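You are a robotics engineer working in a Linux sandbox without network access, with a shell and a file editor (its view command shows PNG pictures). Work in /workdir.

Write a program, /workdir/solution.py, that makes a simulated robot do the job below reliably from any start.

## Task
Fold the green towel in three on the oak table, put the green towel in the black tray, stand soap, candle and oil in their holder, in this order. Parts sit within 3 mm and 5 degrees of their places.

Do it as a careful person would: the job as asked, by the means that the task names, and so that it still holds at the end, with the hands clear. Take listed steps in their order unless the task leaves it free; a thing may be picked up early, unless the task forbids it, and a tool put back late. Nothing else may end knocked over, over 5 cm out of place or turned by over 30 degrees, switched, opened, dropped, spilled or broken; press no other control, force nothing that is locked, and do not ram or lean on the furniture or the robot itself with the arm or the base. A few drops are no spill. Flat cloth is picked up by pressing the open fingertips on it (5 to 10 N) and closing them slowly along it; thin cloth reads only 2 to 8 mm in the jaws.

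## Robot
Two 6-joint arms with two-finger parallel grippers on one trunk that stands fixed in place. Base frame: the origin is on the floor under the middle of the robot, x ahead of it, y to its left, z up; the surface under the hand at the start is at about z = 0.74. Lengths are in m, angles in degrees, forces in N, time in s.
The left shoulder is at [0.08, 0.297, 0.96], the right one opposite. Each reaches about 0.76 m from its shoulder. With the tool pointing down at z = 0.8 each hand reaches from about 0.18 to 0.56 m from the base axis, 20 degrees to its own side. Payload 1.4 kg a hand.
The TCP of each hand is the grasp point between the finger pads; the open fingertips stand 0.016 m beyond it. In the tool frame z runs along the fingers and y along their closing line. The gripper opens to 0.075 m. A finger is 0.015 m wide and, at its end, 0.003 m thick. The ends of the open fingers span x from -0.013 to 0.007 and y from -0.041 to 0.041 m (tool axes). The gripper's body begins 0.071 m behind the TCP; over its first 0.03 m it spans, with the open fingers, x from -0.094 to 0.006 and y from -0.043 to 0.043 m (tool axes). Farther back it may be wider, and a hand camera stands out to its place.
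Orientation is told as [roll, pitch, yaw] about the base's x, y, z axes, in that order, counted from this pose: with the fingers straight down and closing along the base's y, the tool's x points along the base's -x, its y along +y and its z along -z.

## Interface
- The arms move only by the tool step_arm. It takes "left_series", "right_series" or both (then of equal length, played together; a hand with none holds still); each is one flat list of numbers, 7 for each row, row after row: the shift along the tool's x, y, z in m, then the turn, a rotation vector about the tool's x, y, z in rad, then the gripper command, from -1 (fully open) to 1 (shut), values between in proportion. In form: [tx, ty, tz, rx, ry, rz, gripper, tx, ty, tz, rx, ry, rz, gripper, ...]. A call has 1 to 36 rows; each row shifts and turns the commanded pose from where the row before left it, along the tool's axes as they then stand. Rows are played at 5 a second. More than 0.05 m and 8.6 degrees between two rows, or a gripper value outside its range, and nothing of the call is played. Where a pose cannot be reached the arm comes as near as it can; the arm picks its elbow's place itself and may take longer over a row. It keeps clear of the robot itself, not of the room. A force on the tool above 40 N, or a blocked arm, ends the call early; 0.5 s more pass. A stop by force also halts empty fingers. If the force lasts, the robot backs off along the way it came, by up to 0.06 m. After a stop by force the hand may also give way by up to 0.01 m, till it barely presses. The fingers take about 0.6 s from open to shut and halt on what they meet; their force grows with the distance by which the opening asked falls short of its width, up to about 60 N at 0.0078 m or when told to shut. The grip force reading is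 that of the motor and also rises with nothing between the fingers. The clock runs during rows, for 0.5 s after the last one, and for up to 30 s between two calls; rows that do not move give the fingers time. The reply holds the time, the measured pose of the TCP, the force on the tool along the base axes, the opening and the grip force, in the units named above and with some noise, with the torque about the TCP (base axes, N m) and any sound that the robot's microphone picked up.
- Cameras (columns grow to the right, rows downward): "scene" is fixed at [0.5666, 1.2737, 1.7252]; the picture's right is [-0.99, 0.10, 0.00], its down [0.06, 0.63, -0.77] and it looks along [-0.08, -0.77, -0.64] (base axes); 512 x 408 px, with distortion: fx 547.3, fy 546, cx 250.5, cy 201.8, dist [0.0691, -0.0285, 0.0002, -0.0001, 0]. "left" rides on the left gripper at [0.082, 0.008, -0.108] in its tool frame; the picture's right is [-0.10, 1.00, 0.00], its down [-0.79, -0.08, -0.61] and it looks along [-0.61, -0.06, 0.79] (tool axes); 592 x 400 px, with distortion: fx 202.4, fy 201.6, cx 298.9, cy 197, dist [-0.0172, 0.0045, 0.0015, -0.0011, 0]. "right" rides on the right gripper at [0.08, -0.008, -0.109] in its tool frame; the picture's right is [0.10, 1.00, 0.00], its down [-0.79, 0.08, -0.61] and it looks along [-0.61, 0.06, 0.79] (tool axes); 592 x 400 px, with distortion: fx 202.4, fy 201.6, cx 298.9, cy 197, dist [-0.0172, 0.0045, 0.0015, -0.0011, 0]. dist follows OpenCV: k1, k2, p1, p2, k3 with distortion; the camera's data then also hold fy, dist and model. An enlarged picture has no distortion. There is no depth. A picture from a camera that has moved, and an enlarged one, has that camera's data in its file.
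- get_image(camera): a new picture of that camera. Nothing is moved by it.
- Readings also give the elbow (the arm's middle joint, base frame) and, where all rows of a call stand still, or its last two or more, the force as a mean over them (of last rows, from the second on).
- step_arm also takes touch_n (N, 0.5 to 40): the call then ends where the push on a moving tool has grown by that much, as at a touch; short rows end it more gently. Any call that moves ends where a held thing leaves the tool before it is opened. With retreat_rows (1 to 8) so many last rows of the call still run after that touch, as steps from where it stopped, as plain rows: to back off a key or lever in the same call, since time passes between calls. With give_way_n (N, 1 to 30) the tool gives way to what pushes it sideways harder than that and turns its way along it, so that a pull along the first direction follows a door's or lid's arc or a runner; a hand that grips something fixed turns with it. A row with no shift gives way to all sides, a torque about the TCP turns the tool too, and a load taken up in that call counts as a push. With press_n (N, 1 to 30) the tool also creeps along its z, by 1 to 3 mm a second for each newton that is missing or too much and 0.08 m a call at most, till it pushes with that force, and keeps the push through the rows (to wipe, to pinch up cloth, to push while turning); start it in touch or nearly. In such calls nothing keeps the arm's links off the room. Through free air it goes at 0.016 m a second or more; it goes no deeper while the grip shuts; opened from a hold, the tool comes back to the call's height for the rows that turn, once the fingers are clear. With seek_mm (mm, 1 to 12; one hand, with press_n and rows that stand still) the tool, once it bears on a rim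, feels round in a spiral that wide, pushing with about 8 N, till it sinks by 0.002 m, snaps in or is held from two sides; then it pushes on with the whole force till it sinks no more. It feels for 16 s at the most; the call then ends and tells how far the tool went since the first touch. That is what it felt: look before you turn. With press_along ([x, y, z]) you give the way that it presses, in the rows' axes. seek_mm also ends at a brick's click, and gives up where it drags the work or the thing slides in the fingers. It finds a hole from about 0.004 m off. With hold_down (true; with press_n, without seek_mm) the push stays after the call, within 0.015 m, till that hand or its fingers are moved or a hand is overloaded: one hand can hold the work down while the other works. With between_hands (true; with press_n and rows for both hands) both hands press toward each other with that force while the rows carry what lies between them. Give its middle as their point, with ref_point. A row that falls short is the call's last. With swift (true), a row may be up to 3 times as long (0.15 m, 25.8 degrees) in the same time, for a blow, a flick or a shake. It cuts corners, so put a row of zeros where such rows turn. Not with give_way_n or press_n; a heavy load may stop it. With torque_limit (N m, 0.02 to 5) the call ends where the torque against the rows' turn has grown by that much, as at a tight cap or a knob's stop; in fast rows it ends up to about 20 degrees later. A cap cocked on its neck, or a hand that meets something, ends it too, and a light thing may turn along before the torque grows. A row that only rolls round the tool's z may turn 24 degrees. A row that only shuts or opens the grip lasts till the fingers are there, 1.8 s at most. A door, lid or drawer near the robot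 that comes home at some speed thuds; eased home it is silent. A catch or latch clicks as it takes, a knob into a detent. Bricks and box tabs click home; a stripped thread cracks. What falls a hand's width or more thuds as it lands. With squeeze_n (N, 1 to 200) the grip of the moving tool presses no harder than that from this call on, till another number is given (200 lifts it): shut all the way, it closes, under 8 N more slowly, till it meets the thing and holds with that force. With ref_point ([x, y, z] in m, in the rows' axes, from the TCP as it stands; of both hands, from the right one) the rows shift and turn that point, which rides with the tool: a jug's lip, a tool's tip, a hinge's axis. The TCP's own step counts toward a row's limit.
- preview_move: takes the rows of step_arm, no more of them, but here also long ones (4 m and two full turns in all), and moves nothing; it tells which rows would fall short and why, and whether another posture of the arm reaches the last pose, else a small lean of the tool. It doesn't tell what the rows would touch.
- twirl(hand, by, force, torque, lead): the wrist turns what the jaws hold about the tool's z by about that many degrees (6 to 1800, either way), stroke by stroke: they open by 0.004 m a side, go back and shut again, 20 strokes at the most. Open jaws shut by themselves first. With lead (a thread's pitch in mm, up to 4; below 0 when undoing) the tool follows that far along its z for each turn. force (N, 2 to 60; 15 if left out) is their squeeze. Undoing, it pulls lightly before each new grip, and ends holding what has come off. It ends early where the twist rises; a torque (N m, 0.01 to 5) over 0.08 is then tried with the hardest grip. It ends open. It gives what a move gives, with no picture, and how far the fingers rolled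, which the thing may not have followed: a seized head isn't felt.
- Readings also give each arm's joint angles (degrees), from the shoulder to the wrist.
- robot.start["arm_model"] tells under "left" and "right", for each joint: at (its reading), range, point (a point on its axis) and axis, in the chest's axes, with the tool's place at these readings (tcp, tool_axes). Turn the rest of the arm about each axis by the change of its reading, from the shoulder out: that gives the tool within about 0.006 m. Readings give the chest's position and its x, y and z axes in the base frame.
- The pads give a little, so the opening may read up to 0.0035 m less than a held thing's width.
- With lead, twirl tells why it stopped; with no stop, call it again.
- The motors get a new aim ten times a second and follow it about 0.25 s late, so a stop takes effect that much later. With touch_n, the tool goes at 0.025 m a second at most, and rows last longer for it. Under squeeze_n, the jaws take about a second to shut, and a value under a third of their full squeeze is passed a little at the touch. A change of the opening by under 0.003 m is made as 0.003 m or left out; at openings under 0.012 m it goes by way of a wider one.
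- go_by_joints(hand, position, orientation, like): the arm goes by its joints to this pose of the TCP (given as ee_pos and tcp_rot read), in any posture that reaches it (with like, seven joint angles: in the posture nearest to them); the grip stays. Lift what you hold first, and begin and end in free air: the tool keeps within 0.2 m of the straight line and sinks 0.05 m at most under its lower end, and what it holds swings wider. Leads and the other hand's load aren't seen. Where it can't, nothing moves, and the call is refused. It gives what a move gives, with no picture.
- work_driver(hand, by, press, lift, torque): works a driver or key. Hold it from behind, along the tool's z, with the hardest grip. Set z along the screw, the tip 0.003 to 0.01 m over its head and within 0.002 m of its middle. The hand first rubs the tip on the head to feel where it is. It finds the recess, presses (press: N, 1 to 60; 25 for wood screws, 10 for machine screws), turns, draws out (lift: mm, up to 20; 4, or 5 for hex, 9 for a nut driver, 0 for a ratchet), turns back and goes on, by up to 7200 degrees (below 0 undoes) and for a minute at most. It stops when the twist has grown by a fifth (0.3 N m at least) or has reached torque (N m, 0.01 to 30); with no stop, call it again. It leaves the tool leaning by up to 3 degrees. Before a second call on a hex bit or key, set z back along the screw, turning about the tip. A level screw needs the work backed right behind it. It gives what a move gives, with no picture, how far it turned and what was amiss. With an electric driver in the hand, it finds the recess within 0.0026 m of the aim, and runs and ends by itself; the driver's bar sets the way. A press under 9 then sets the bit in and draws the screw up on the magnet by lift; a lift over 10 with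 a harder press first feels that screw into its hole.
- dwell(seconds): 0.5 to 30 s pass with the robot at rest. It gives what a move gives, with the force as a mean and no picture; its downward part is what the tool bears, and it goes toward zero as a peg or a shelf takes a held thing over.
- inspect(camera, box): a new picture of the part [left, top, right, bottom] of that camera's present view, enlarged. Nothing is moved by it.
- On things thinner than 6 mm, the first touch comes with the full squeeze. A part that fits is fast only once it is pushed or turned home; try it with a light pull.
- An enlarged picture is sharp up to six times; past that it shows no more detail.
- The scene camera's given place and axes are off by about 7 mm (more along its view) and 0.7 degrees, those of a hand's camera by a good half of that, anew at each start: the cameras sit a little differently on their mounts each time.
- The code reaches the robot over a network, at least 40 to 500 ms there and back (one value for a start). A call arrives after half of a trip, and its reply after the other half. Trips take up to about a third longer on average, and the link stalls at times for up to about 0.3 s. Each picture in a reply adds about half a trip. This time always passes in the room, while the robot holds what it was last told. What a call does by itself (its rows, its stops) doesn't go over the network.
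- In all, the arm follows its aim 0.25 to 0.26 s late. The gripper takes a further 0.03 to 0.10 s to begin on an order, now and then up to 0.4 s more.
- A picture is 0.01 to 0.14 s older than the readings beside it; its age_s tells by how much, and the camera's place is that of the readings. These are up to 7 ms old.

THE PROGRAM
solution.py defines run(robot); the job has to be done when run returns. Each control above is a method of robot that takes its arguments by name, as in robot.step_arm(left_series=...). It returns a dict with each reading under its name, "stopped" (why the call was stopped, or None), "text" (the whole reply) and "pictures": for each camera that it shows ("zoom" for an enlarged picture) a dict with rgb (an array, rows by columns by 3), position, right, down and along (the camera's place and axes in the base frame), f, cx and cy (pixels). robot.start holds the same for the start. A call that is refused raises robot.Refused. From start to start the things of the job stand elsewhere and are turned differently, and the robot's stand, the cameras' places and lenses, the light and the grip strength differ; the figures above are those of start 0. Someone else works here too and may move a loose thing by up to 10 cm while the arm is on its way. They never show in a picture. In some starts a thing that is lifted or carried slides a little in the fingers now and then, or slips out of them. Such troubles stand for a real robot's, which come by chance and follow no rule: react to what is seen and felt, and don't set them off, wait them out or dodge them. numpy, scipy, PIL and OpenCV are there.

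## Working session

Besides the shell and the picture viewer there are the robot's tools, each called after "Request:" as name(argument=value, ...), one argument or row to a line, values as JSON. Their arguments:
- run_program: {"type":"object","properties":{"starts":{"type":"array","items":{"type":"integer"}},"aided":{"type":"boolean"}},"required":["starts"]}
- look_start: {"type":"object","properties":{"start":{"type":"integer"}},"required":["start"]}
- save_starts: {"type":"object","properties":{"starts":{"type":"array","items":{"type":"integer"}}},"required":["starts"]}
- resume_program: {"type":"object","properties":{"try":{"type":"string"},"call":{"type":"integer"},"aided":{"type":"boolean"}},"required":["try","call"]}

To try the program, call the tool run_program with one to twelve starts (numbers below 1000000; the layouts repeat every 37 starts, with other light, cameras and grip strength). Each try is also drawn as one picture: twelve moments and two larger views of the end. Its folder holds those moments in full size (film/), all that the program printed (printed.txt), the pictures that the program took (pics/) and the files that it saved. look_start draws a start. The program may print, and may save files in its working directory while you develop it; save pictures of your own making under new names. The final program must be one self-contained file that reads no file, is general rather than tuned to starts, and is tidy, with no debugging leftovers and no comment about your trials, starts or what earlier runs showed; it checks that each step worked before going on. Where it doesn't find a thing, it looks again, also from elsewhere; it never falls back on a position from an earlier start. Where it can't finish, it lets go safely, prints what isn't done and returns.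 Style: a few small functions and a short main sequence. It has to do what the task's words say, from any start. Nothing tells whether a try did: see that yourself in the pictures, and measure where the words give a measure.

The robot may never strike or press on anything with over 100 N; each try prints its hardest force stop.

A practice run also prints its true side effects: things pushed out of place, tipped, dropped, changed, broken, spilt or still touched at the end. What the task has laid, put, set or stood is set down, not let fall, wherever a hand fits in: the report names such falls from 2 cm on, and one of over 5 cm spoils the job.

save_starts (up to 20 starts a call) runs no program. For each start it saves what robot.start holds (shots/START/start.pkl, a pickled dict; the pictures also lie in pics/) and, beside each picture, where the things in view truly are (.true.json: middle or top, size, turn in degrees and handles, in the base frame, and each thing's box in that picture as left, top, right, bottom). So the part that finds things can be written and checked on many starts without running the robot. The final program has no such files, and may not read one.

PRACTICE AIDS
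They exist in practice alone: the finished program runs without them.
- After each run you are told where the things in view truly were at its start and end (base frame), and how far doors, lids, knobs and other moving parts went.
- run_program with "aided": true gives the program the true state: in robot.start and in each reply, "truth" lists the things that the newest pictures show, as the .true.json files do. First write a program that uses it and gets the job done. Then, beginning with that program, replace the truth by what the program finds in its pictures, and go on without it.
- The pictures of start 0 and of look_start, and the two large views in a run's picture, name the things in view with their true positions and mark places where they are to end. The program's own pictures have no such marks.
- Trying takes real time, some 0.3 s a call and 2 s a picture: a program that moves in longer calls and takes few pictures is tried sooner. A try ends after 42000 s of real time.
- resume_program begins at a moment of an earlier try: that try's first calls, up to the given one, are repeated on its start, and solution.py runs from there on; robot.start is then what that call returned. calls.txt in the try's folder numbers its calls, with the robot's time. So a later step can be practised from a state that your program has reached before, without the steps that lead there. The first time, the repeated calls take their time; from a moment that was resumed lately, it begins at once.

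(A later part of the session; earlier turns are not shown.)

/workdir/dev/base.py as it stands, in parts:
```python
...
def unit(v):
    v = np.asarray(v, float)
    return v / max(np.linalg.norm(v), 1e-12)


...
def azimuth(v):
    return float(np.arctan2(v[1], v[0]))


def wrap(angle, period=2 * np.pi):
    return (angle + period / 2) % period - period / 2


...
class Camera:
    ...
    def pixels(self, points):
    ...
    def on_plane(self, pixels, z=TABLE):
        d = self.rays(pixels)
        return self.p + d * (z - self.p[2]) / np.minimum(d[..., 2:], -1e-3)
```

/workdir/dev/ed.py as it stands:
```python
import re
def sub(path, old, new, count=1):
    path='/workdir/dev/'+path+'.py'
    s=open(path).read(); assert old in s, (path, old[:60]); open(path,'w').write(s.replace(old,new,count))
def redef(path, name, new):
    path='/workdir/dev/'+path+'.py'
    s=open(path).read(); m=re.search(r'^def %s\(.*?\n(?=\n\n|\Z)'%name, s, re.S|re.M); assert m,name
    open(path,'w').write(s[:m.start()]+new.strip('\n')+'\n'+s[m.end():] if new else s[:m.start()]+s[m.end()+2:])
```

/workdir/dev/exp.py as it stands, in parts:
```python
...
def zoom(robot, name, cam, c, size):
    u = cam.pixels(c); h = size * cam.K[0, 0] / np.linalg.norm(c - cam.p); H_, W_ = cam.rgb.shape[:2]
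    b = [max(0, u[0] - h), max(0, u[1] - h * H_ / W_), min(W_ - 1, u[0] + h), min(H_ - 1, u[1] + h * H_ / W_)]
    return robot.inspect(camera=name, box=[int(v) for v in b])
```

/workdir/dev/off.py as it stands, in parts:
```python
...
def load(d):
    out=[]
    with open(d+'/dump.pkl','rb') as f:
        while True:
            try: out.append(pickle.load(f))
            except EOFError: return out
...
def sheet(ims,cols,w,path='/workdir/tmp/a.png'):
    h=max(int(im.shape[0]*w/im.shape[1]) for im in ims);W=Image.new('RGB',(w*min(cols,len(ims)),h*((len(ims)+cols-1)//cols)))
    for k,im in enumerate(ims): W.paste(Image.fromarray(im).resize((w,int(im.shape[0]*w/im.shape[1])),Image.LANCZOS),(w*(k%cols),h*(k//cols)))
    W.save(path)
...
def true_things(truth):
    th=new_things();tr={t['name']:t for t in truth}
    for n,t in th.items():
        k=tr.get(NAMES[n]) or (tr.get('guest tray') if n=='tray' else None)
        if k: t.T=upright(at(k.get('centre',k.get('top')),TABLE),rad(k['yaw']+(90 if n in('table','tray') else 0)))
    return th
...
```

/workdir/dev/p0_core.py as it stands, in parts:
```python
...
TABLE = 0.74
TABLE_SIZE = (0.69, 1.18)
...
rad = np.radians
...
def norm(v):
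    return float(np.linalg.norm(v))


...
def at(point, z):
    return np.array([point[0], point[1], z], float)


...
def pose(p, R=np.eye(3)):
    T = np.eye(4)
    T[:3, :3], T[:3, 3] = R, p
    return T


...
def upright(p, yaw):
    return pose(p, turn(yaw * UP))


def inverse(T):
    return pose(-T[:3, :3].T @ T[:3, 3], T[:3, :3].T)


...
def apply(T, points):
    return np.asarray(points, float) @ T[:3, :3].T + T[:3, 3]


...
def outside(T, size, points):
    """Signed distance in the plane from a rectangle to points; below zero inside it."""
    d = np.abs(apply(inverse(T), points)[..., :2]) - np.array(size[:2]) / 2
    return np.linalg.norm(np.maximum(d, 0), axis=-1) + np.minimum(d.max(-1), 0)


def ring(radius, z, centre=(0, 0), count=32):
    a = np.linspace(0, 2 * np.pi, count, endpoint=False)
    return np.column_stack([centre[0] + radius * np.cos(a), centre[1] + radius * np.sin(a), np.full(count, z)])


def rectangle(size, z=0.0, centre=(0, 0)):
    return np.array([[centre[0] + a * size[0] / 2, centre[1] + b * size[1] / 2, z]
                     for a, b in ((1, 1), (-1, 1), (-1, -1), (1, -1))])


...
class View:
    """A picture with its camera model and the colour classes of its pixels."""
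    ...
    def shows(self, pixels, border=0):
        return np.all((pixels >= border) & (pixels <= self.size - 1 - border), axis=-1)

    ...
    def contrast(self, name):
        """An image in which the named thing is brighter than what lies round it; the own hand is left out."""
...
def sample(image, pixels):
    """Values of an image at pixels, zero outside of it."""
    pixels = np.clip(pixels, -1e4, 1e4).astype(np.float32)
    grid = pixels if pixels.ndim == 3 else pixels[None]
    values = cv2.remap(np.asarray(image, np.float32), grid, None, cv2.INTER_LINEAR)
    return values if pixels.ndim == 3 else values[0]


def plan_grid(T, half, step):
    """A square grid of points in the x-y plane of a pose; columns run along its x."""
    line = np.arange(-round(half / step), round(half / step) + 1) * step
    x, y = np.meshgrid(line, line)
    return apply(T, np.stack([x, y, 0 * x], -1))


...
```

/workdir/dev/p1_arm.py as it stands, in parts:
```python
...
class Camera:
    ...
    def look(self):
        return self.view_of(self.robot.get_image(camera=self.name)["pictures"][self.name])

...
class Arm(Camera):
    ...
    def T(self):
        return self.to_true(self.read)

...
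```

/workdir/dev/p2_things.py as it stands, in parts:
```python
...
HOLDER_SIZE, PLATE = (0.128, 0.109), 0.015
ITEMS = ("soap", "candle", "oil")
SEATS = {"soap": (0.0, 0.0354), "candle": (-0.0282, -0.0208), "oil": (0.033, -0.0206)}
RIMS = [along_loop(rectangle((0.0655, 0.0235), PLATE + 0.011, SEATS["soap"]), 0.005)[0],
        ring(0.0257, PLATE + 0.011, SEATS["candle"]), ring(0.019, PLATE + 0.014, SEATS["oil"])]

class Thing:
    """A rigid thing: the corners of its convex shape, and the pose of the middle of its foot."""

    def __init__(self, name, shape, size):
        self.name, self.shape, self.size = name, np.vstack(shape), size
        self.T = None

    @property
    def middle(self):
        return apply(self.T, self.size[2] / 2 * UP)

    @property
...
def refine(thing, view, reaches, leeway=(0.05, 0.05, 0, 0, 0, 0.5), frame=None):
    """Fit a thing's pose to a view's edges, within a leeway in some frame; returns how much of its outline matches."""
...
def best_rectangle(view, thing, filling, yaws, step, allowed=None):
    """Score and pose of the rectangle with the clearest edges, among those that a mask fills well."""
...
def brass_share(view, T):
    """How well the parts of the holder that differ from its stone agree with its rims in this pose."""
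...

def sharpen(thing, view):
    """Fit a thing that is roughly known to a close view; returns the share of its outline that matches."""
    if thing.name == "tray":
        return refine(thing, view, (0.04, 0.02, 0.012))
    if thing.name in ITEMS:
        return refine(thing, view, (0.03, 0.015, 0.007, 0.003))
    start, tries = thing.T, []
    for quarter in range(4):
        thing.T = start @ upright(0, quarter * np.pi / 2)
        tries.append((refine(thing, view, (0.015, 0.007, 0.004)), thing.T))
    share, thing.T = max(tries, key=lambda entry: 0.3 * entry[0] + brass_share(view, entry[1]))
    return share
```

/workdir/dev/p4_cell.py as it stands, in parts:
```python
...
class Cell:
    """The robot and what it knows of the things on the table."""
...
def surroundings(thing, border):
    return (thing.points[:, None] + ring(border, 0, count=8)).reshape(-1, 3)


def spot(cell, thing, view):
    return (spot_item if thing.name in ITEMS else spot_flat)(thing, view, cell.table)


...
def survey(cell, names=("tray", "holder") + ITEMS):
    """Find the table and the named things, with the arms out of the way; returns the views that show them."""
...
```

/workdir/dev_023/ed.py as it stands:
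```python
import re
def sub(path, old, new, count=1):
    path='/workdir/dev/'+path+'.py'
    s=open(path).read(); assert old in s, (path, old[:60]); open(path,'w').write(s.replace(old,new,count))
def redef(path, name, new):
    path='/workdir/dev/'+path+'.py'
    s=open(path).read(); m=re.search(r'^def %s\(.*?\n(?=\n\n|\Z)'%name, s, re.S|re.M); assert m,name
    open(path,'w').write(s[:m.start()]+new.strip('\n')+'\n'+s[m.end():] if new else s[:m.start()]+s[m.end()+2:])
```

Request:
save_starts(
  starts=[58,59,60,61,62,63,64,65,66,67,68,69,70,71,72,73,45,82,101,105],
)

```text
shots/58: start.pkl, pics/000_scene.true.json, pics/000_right.true.json, pics/000_left.true.json
shots/59: start.pkl, pics/000_scene.true.json, pics/000_right.true.json, pics/000_left.true.json
shots/60: start.pkl, pics/000_scene.true.json, pics/000_right.true.json, pics/000_left.true.json
shots/61: start.pkl, pics/000_scene.true.json, pics/000_right.true.json, pics/000_left.true.json
shots/62: start.pkl, pics/000_scene.true.json, pics/000_right.true.json, pics/000_left.true.json
shots/63: start.pkl, pics/000_scene.true.json, pics/000_right.true.json, pics/000_left.true.json
shots/64: start.pkl, pics/000_scene.true.json, pics/000_right.true.json, pics/000_left.true.json
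shots/65: start.pkl, pics/000_scene.true.json, pics/000_right.true.json, pics/000_left.true.json
shots/66: start.pkl, pics/000_scene.true.json, pics/000_right.true.json, pics/000_left.true.json
shots/67: start.pkl, pics/000_scene.true.json, pics/000_right.true.json, pics/000_left.true.json
shots/68: start.pkl, pics/000_scene.true.json, pics/000_right.true.json, pics/000_left.true.json
shots/69: start.pkl, pics/000_scene.true.json, pics/000_right.true.json, pics/000_left.true.json
shots/70: start.pkl, pics/000_scene.true.json, pics/000_right.true.json, pics/000_left.true.json
shots/71: start.pkl, pics/000_scene.true.json, pics/000_right.true.json, pics/000_left.true.json
shots/72: start.pkl, pics/000_scene.true.json, pics/000_right.true.json, pics/000_left.true.json
shots/73: start.pkl, pics/000_scene.true.json, pics/000_right.true.json, pics/000_left.true.json
shots/45: start.pkl, pics/000_scene.true.json, pics/000_right.true.json, pics/000_left.true.json
shots/82: start.pkl, pics/000_scene.true.json, pics/000_right.true.json, pics/000_left.true.json
shots/101: start.pkl, pics/000_scene.true.json, pics/000_right.true.json, pics/000_left.true.json
shots/105: start.pkl, pics/000_scene.true.json, pics/000_right.true.json, pics/000_left.true.json
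```

```bash
cd /workdir; cat > dev/t40.py <<'EOF'
exec(open('/workdir/dev/off.py').read())
import os
def log(*a): pass
class Still(Fake):
    """Scene camera on the start picture, zoom by resampling."""
    def get_image(s,camera): return {'pictures':{camera:s.start['pictures'][camera]}}
    def inspect(s,camera,box):
        p=s.start['pictures'][camera]; v=View(p); l,t,r,b=box; k=v.size[0]/(r-l)
        q=dict(p); q.update(f=p['f']*k,fy=p['fy']*k,cx=(p['cx']-l)*k,cy=(p['cy']-t)*k,dist=np.zeros(5)); z=View(q)
        g=np.stack(np.meshgrid(np.arange(v.size[0]),np.arange(v.size[1])),-1)
        rays=np.concatenate([(g-z.c)/z.f,np.ones((*g.shape[:2],1))],-1)
        q['rgb']=cv2.remap(p['rgb'],v.pixels(apply(z.T,rays)).astype(np.float32),None,cv2.INTER_CUBIC); return {'pictures':{'zoom':q}}
def still(st):
    c=Cell(Still(pickle.load(open(f'/workdir/shots/{st}/start.pkl','rb')))); tr=[]
    for f in glob.glob(f'/workdir/shots/{st}/pics/*.true.json'):
        j=json.load(open(f)); tr+=j if isinstance(j,list) else j['things']
    return c,true_things(tr)
def park(*a): pass
def hand_views(c): return []
STARTS=sorted(map(int,os.listdir('/workdir/shots')))
if __name__=='__main__':
  for st in (map(int,sys.argv[1:]) if sys.argv[1:] else STARTS):
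    c,tr=still(st); out=[]
    for n in ('tray','holder')+ITEMS:
        try:
            v=survey(c,[n])[1]; t=c.things[n]; e=norm(t.middle-tr[n].middle) if tr[n].T is not None else -1
            a=abs(np.degrees(wrap(azimuth(t.T[:3,0])-azimuth(tr[n].T[:3,0]),2*np.pi if n=='holder' else np.pi))) if n in('holder','tray','soap') and e>=0 else 0
            if e>0.07 or a>8: out.append('%s BAD %d %d'%(n,1000*e,a))
            if n=='holder': out.append('%.2f'%brass_share(v,t.T))
        except Failed as e: out.append(n+' none')
    print(st,*out,end='; ',flush=True)
EOF
time python dev/t40.py; python - <<'EOF'
import json,glob
for s in (0,37,8,45,82,27,64,101):
    j=json.load(open(f'/workdir/shots/{s}/pics/000_scene.true.json')); j=j if isinstance(j,list) else j['things']
    print(s,json.load(open(f'/workdir/shots/{s}/pics/000_scene.json'))['position'],[(t['name'][-6:],t.get('centre',t.get('top'))[:2],t.get('yaw')) for t in j if t['name'] in('stone holder','guest tray','guest soap','oak table','green towel')])
EOF
```

```text
0 0.81 oil none; 1 0.74 oil none; 2 holder none oil none; 3 tray none 0.81 oil none; 4 0.82 oil none; 5 0.58 soap none oil none; 6 0.83 oil none; 7 0.76 soap none oil none; 8 0.81 oil none; 9 0.76 oil none; 10 0.79 soap none oil none; 11 0.43 soap BAD 10 9 oil none; 12 0.45 soap BAD 12 9 oil none; 13 0.71 oil none; 14 0.85 soap none oil none; 15 0.70 oil none; 16 0.62 oil none; 17 0.75 soap none oil none; 18 0.47 soap BAD 27 32 oil none; 19 0.49 oil none; 20 0.42 soap none oil none; 21 0.73 oil none; 22 0.86 oil none; 23 0.24 oil none; 24 0.60 oil none; 25 0.64 soap none oil none; 26 0.62 oil none; 27 0.67 soap none oil none; 28 0.58 oil none; 29 0.67 oil none; 30 0.68 oil none; 31 holder BAD 667 0 0.06 soap none oil none; 32 0.65 oil none; 33 0.80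 soap none oil none; 34 0.72 oil none; 35 0.84 oil none; 36 0.75 soap none oil none; 37 0.62 soap none oil none; 38 0.09 oil none; 39 holder BAD 36 179 0.02 oil none; 40 holder BAD 651 80 0.08 oil none; 41 0.04 soap BAD 27 9 oil none; 42 0.44 soap none oil none; 43 0.38 soap none oil none; 44 0.77 soap none oil none; 45 0.51 soap none oil none; 46 holder BAD 18 179 0.04 soap BAD 11 11 oil none; 47 0.67 soap none oil none; 48 0.78 oil none; 49 0.73 oil none; 50 0.76 soap BAD 28 8 oil none; 51 0.66 soap none oil none; 52 0.68 oil none; 53 0.69 oil none; 54 holder BAD 849 140 0.03 oil none; 55 0.00 soap BAD 17 9 oil none; 56 0.20 soap BAD 21 27 oil none; 57 0.74 oil none; 58 0.79 soap none oil none; 59 0.74 soap none oil none; 60 0.45 soap BAD 10 11 oil none; 61 0.52 oil none; 62 0.85 soap none oil none; 63 holder BAD 7 90 0.04 oil none; 64 0.54 soap none oil none; 65 0.78 oil none; 66 0.80 oil none; 67 0.45 candle BAD 73 0 oil none; 68 0.59 soap none oil none; 69 0.26 candle none oil none; 70 0.33 soap BAD 49 13 oil none; 71 0.21 oil none; 72 0.81 oil none; 73 0.60 oil none; 82 0.71 soap none oil none; 101 0.77 soap none oil none; 105 0.84 soap none oil none; 0 [0.5666, 1.2737, 1.7252] [(' towel', [0.533, 0.028], None), (' table', [0.585, -0.03], 90.0), ('t tray', [0.512, -0.304], -101.0), ('holder', [0.608, 0.337], -162.0), ('t soap', [0.3, 0.351], -65.0)]
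37 [0.7452, 0.9312, 2.0926] [(' towel', [0.533, 0.028], None), (' table', [0.585, -0.03], 90.0), ('t tray', [0.512, -0.304], -101.0), ('holder', [0.608, 0.337], -162.0), ('t soap', [0.3, 0.351], -65.0)]
8 [1.2432, 0.5635, 1.5205] [(' towel', [0.514, -0.101], None), (' table', [0.534, -0.152], 45.0), ('t tray', [0.209, -0.346], -117.0), ('holder', [0.771, 0.251], 135.0), ('t soap', [0.642, 0.251], 148.0)]
45 [1.0024, 0.5098, 1.8586] [(' towel', [0.514, -0.101], None), (' table', [0.534, -0.152], 45.0), ('t tray', [0.209, -0.346], -117.0), ('holder', [0.771, 0.251], 135.0), ('t soap', [0.642, 0.251], 148.0)]
82 [1.1672, 0.3183, 1.8366] [(' towel', [0.514, -0.101], None), (' table', [0.534, -0.152], 45.0), ('t tray', [0.209, -0.346], -117.0), ('holder', [0.771, 0.251], 135.0), ('t soap', [0.642, 0.251], 148.0)]
27 [0.7388, 0.6415, 1.7598] [(' towel', [0.538, -0.196], None), (' table', [0.535, -0.18], 90.0), ('t tray', [0.43, -0.54], -103.0), ('holder', [0.566, 0.143], 157.0), ('t soap', [0.295, 0.076], 9.0)]
64 [0.6925, 0.5207, 1.8693] [(' towel', [0.538, -0.196], None), (' table', [0.535, -0.18], 90.0), ('t tray', [0.43, -0.54], -103.0), ('holder', [0.566, 0.143], 157.0), ('t soap', [0.295, 0.076], 9.0)]
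101 [0.481, 0.8511, 2.0681] [(' towel', [0.538, -0.196], None), (' table', [0.535, -0.18], 90.0), ('t tray', [0.43, -0.54], -103.0), ('holder', [0.566, 0.143], 157.0), ('t soap', [0.295, 0.076], 9.0)]
real	3m46.477s
user	3m40.119s
sys	0m8.573s
```

```bash
cd /workdir; cat > /tmp/v.py <<'EOF'
__name__='x'
exec(open('/workdir/dev/t40.py').read())
ims=[]
for st in (2,23,31,38,39,40,41,46,54,55,56,63,69,71,70,67):
    c,tr=still(st); v=c.scene.look(); z=c.scene.zoom(v,surroundings(tr['holder'],0.22)); im=img(z); cv2.putText(im,'%d %s'%(st,v.T[:3,3].round(1)),(5,30),0,1,(255,255,0),2); ims.append(im)
sheet(ims,6,270)
EOF
python /tmp/v.py
```

```text
(no output)
```

View /workdir/tmp/a.png

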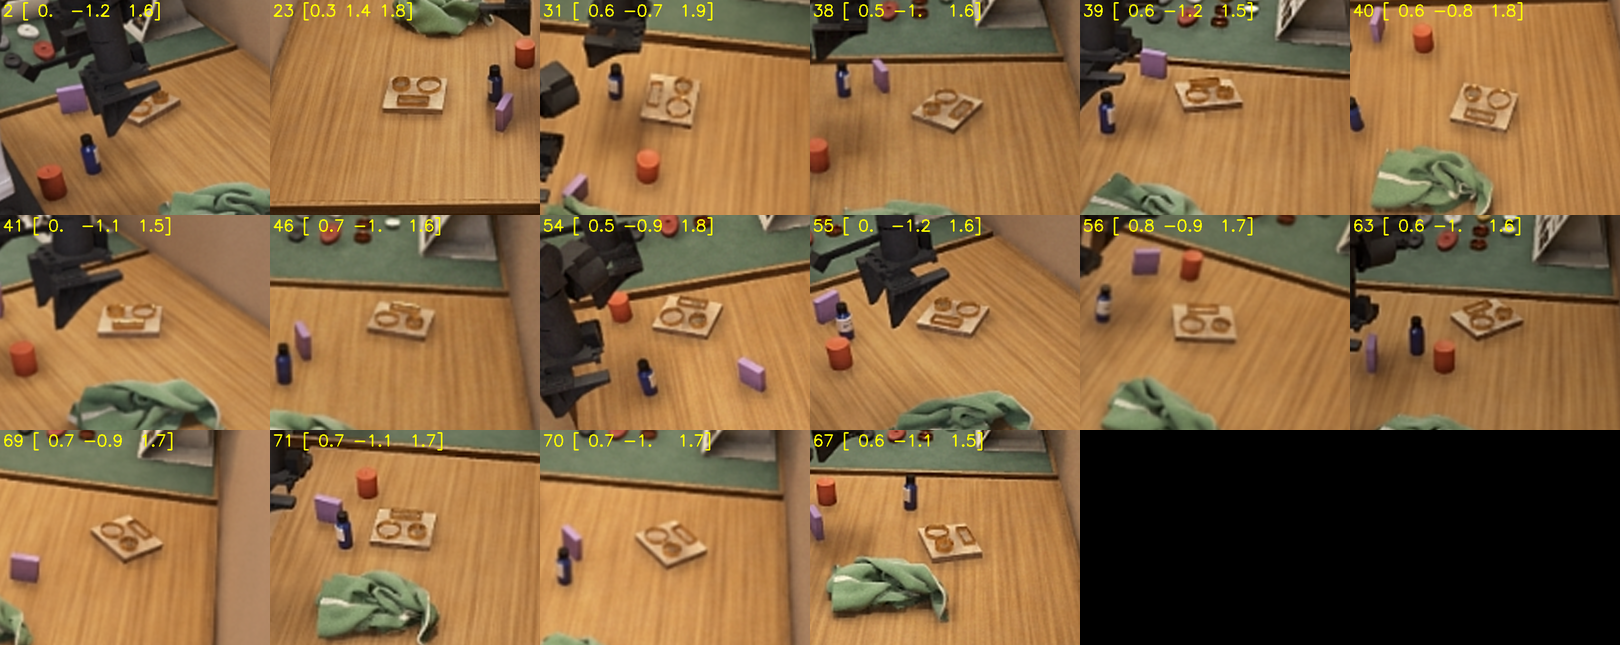

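```bash
cd /workdir; cp -r dev dev_040; ls -la runs/*/dump.pkl | awk '{print $5,$9}' | tr '\n' ' '; ls runs/*/views.pkl | wc -l; cat dev/t31.py | head -30; python -c "import cv2;print(cv2.__version__)"; grep -n "RIMS\|brass_share\|spot_flat\|\"stone\"" dev/p*.py dev/dbg.py | cut -c1-120
```

```text
33
exec(open('/workdir/dev/off.py').read())
import re
def views(d):
    out=[]
    with open(d+'/views.pkl','rb') as f:
        while True:
            try: out.append(pickle.load(f))
            except EOFError: return out
def mk(e):
    v=View.__new__(View);v.rgb=e['rgb'].astype(np.float32)/255;v.size=np.array(v.rgb.shape[1::-1]);v.T=v.stated=e['T'];v.f=e['f'];v.c=e['c'];v.dist=np.zeros(5);v.hand=e['hand']
    v.hidden=np.unpackbits(e['hidden'])[:v.rgb.size//3].reshape(v.rgb.shape[:2])>0
    th=new_things()
    for k,T in e['things'].items(): th[k].T=T
    return v,th
def cases(pat):
  for d in sorted(glob.glob('/workdir/runs/%s_start*'%pat)):
    if not glob.glob(d+'/views.pkl'): continue
    V=views(d);parts=re.split(r'\nholder ',open(d+'/log.txt').read())[1:]
    for i,p in zip([i for i,e in enumerate(V) if e['tag']=='seat'],parts):
        taps=[np.array(t.split(),float) for t in re.findall(r'\ntap \[[^]]*\] \[([^]]*)\]',p.split('PLAN')[0])]
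        if taps and 'SEATED' in p.split('PLAN')[0]: yield d[14:].replace('_start','s'),V[i-1],V[i],taps
if __name__=='__main__':
  E=[]
  for d,h,s,taps in cases('03[78]'):
    v,th=mk(h);it=th[h['name']];T0=it.T
    a=refine(it,v,(0.012,0.006,0.003,0.0015),(0.002,0.002,0.003,0,0,0.02*(it.name=='soap')));di=1000*(it.T-T0)[:3,3];yi=np.degrees(turn_between(T0,it.T))[2]
    v,th=mk(s);H=th['holder'];T0=H.T
    b=refine(H,v,(0.006,0.003,0.0015),(0.003,0.003,0.003,0,0,0.03));P=[*SEATS[it.name],PLATE];dh=1000*(apply(H.T,P)-apply(T0,P))
    E.append(np.r_[taps[-1],taps[-1]-(dh-di)])
    print(d,it.name[:4],len(taps),'%.2f %.2f'%(a,b),di.round(1),dh.round(1),'pred',(dh-di).round(1),'was',taps[-1],round(yi,1))
4.12.0
dev/p0_core.py:224:                "stone": lambda: (h > 15) & (h < 55) & (s < 0.44) & (v > 0.45),
dev/p2_things.py:8:RIMS = [along_loop(rectangle((0.0655, 0.0235), PLATE + 0.011, SEATS["soap"]), 0.005)[0],
dev/p2_things.py:124:def brass_share(view, T):
dev/p2_things.py:127:    for rim, share in product(RIMS, np.linspace(0, 1, 8)):
dev/p2_things.py:162:def spot_flat(thing, view, table):
dev/p2_things.py:164:    colour, step = {"tray": ("black", 0.01), "holder": ("stone", 0.005)}[thing.name]
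dev/p2_things.py:182:    share, thing.T = max(tries, key=lambda entry: 0.3 * entry[0] + brass_share(view, entry[1]))
dev/p4_cell.py:61:    return (spot_item if thing.name in ITEMS else spot_flat)(thing, view, cell.table)
dev/dbg.py:102:        loops = [t.outline(view)] + (RIMS if t.name == 'holder' else [])ls: cannot access 'runs/*/dump.pkl': No such file or directory
```

```bash
cd /workdir/dev; python - <<'EOF'
from ed import *
s=open('p2_things.py').read()
a=s.index('RIMS = [');b=s.index('\n\n\nclass Thing')
s=s[:a]+'RIMS = {"soap": ((0.0655, 0.0235), 0.0, 0.011), "candle": ((0, 0), 0.0257, 0.011), "oil": ((0, 0), 0.019, 0.014)}'+s[b:]
open('p2_things.py','w').write(s)
redef('p2_things','brass_share','''
def holder_pattern(T, view, points):
    """How pale points level with the holder's top look in a view: stone 1, oak 0.3, brass 0; NaN where that is not known."""
    def sight_at(z):
        return local + (eye - local) * (z - PLATE) / (eye[2] - PLATE)

    local, eye = apply(inverse(T), points), apply(inverse(T), view.T[:3, 3])
    gaps = np.array([outside(pose(0), HOLDER_SIZE, sight_at(z)) for z in np.linspace(PLATE, 0, 5)])
    pattern = np.where(gaps[0] < 0, 1, np.where(np.abs(gaps.min(0) - 0.007) < 0.007, 0.3, np.nan))
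    for name, (size, radius, height) in RIMS.items():
        gaps = np.array([outside(pose([*SEATS[name], 0]), size, sight_at(PLATE + z)) for z in np.linspace(0, height, 5)])
        pattern[(gaps.min(0) < radius + 0.001) & (gaps.max(0) > radius - 0.001)] = 0
    return pattern


def spot_holder(holder, view, table):
    """Set the holder's pose from the best match of its pattern on the table; returns whether there is one."""
    middle = np.clip(view.on_plane(view.size / 2, TABLE + PLATE), [0.3, -0.5, 0], [0.8, 0.5, 1])
    grid, tile = (plan_grid(pose(middle), half, 0.004) for half in (0.9, 0.1))
    pixels, near = view.pixels(grid), (slice(len(tile) // 2, -(len(tile) // 2)),) * 2
    image = np.where(view.shows(pixels), sample(view.contrast("holder"), pixels), np.nan)
    image = np.nan_to_num(image, nan=0.3) + 0.04 * (np.indices(image.shape).sum(0) % 2)
    on_table, matches = outside(table.T, TABLE_SIZE, grid[near]) < -0.04, []
    for yaw in rad(range(0, 360, 8)):
        pattern = holder_pattern(upright(at(middle, TABLE), yaw), view, tile).astype(np.float32)
        score = on_table * cv2.matchTemplate(image.astype(np.float32), np.nan_to_num(pattern), cv2.TM_CCOEFF_NORMED,
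                                             mask=np.isfinite(pattern).astype(np.uint8))
        matches.append((score.max(), upright(at(grid[near].reshape(-1, 3)[score.argmax()], TABLE), yaw)))
    score, holder.T = max(matches, key=lambda entry: entry[0])
    holder.score = score #D
    return score > 0.35


def fit_holder(holder, view, leeway):
    """Fit the holder's pattern to a view, within a leeway for x, y, z and yaw; returns how alike they are."""
    def moved(x):
        return start @ upright((x * leeway)[:3], x[3] * leeway[3])

    def likeness(x):
        pixels = view.pixels(apply(moved(x), points))
        values = sample(image, pixels)
        known = view.shows(pixels) & np.isfinite(values + pattern)
        return unit(values[known] - values[known].mean()) @ unit(pattern[known] - pattern[known].mean()) if known.sum() > 500 else 0

    def cost(x):
        return 0.002 * x @ x - likeness(x)

    random, image, start, x = np.random.default_rng(0), view.contrast("holder"), holder.T, np.zeros(4)
    points = random.uniform([-0.08, -0.07, PLATE], [0.08, 0.07, PLATE], (5000, 3))
    for spread in (1, 0.3):
        pattern = holder_pattern(holder.T, view, apply(holder.T, points))
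        guesses = sorted([x, *(x + spread * random.normal(size=(150, 4)))], key=cost)[:5]
        x = optimize.minimize(cost, x, method="Nelder-Mead", options={"initial_simplex": guesses, "maxfev": 150}).x
        holder.T = moved(x)
    return likeness(x)
''')
redef('p2_things','spot_flat','''
def spot_tray(tray, view, table):
    """Set the tray's pose from its dark rectangle on the table; returns whether it shows."""
    score, T = best_rectangle(view, tray, view.mask("black") * 0.6, rad(np.arange(-90, 90, 6)), 0.01,
                              lambda grid: outside(table.T, TABLE_SIZE, grid) < -0.04)
    if score > 0.55:
        tray.T = T
    return score > 0.55
''')
redef('p2_things','sharpen','''
def sharpen(thing, view):
    """Fit a thing that is roughly known to a close view; returns how well it matches, at best one."""
    if thing.name == "holder":
        return fit_holder(thing, view, (0.006, 0.006, 0, 0.08))
    return refine(thing, view, (0.04, 0.02, 0.012) if thing.name == "tray" else (0.03, 0.015, 0.007, 0.003))
''')
sub('p4_cell','return (spot_item if thing.name in ITEMS else spot_flat)(thing, view, cell.table)','return {"tray": spot_tray, "holder": spot_holder}.get(thing.name, spot_item)(thing, view, cell.table)')
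sub('p0_core','''                "stone": lambda: (h > 15) & (h < 55) & (s < 0.44) & (v > 0.45),\n''','')
sub('dbg',"(RIMS if t.name == 'holder' else [])","([rectangle(s, PLATE + h, SEATS[n]) if not r else ring(r, PLATE + h, SEATS[n]) for n, (s, r, h) in RIMS.items()] if t.name == 'holder' else [])")
EOF
cat > t41.py <<'EOF'
__name__='x'
exec(open('/workdir/dev/t40.py').read())
for st in (map(int,sys.argv[1:]) if sys.argv[1:] else STARTS):
    c,tr=still(st); v=survey(c,[])[0]; t=c.holder; t0=time.time(); spot(c,t,v); t1=time.time(); T=t.T
    sh=sharpen(t,c.scene.zoom(v,surroundings(t,0.04)))
    e=norm(t.middle-tr['holder'].middle);a=abs(np.degrees(wrap(azimuth(t.T[:3,0])-azimuth(tr['holder'].T[:3,0]))))
    print(st,'%.2f %.2f'%(t.score,sh),'BAD %d %d'%(1000*e,a) if e>0.07 or a>4 else '',end='; ',flush=True)
print(t1-t0,time.time()-t1)
EOF
python t41.py
```

```text
0 0.69 0.80 ; 1 0.68 0.79 ; 2 0.33 0.28 BAD 442 11; 3 0.76 0.84 ; 4 0.65 0.78 ; 5 0.52 0.64 ; 6 0.74 0.81 ; 7 0.70 0.75 ; 8 0.71 0.81 ; 9 0.62 0.76 ; 10 0.76 0.78 ; 11 0.69 0.85 ; 12 0.61 0.79 ; 13 0.60 0.74 ; 14 0.74 0.80 ; 15 0.66 0.75 ; 16 0.52 0.66 ; 17 0.62 0.77 ; 18 0.61 0.78 ; 19 0.55 0.67 ; 20 0.61 0.78 ; 21 0.69 0.76 ; 22 0.65 0.82 ; 23 0.77 0.81 ; 24 0.46 0.55 ; 25 0.51 0.59 ; 26 0.53 0.63 ; 27 0.64 0.73 ; 28 0.52 0.64 ; 29 0.67 0.72 ; 30 0.66 0.73 ; 31 0.60 0.76 ; 32 0.64 0.81 ; 33 0.66 0.78 ; 34 0.80 0.81 ; 35 0.75 0.83 ; 36 0.71 0.82 ; 37 0.58 0.68 ; 38 0.59 0.77 ; 39 0.58 0.85 ; 40 0.64 0.75 ; 41 0.62 0.72 ; 42 0.71 0.82 ; 43 0.60 0.76 ; 44 0.71 0.78 ; 45 0.47 0.56 ; 46 0.50 0.71 ; 47 0.65 0.74 ; 48 0.74 0.79 ; 49 0.66 0.73 ; 50 0.66 0.80 ; 51 0.61 0.69 ; 52 0.62 0.72 ; 53 0.51 0.63 ; 54 0.62 0.79 ; 55 0.67 0.81 ; 56 0.58 0.78 ; 57 0.64 0.74 ; 58 0.71 0.80 ; 59 0.62 0.76 ; 60 0.64 0.81 ; 61 0.45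 0.51 BAD 10 178; 62 0.71 0.84 ; 63 0.59 0.78 ; 64 0.50 0.61 ; 65 0.56 0.64 ; 66 0.73 0.80 ; 67 0.67 0.78 ; 68 0.62 0.80 ; 69 0.61 0.77 ; 70 0.59 0.74 ; 71 0.65 0.81 ; 72 0.73 0.78 ; 73 0.63 0.76 ; 82 0.65 0.76 ; 101 0.66 0.76 ; 105 0.74 0.79 ; 1.4218902587890625 0.30414414405822754
```

```bash
cd /workdir/dev; cat > /tmp/v.py <<'EOF'
__name__='x'
exec(open('/workdir/dev/t40.py').read())
orig=View.contrast
ims=[]
for st in (5,16,19,24,25,26,27,28,37,45,46,53,61,64,65,39,31,34):
    c,tr=still(st); v=survey(c,[])[0]; t=c.holder; out=[]
    for f in (lambda r,g,b:b, lambda r,g,b:b/(r+0.1), lambda r,g,b:b/(r+0.5)*1.2, lambda r,g,b:b/(g+0.1)):
        View.contrast=lambda s,n:np.where(s.hidden,np.nan,f(*s.smooth)) if n=='holder' else orig(s,n)
        spot(c,t,v); z=c.scene.zoom(v,surroundings(t,0.04)); sh=sharpen(t,z)
        e=norm(t.middle-tr['holder'].middle);a=abs(np.degrees(wrap(azimuth(t.T[:3,0])-azimuth(tr['holder'].T[:3,0]))))
        out.append('%.2f %.2f%s'%(t.score,sh,'!' if e>0.07 or a>4 else ' '))
    print(st,*out,sep=' | ')
    if st in (24,25,45,61): ims.append(img(z))
sheet(ims,4,250)
EOF
python /tmp/v.py
```

```text
5 | 0.52 0.64  | 0.56 0.71  | 0.53 0.69  | 0.55 0.72 
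16 | 0.52 0.66  | 0.57 0.72  | 0.54 0.70  | 0.55 0.71 
19 | 0.55 0.67  | 0.63 0.76  | 0.59 0.73  | 0.63 0.76 
24 | 0.46 0.55  | 0.47 0.60  | 0.46 0.59  | 0.47 0.61 
25 | 0.51 0.59  | 0.50 0.60  | 0.50 0.60  | 0.51 0.62 
26 | 0.53 0.63  | 0.58 0.68  | 0.55 0.67  | 0.60 0.69 
27 | 0.64 0.73  | 0.71 0.80  | 0.68 0.77  | 0.70 0.78 
28 | 0.52 0.64  | 0.61 0.75  | 0.57 0.70  | 0.60 0.74 
37 | 0.58 0.68  | 0.66 0.76  | 0.62 0.74  | 0.66 0.76 
45 | 0.47 0.56  | 0.49 0.59  | 0.48 0.58  | 0.49 0.59 
46 | 0.50 0.71  | 0.53 0.75  | 0.52 0.73  | 0.54 0.75 
53 | 0.51 0.63  | 0.51 0.65  | 0.51 0.64  | 0.54 0.67 
61 | 0.45 0.51! | 0.48 0.56! | 0.47 0.54! | 0.48 0.55!
64 | 0.50 0.61  | 0.51 0.65  | 0.50 0.64  | 0.49 0.65 
65 | 0.56 0.64  | 0.66 0.73  | 0.61 0.70  | 0.65 0.71 
39 | 0.58 0.85  | 0.59 0.85  | 0.58 0.85  | 0.58 0.83 
31 | 0.60 0.76  | 0.65 0.81  | 0.63 0.80  | 0.65 0.81 
34 | 0.80 0.81  | 0.81 0.83  | 0.81 0.83  | 0.81 0.83 
```

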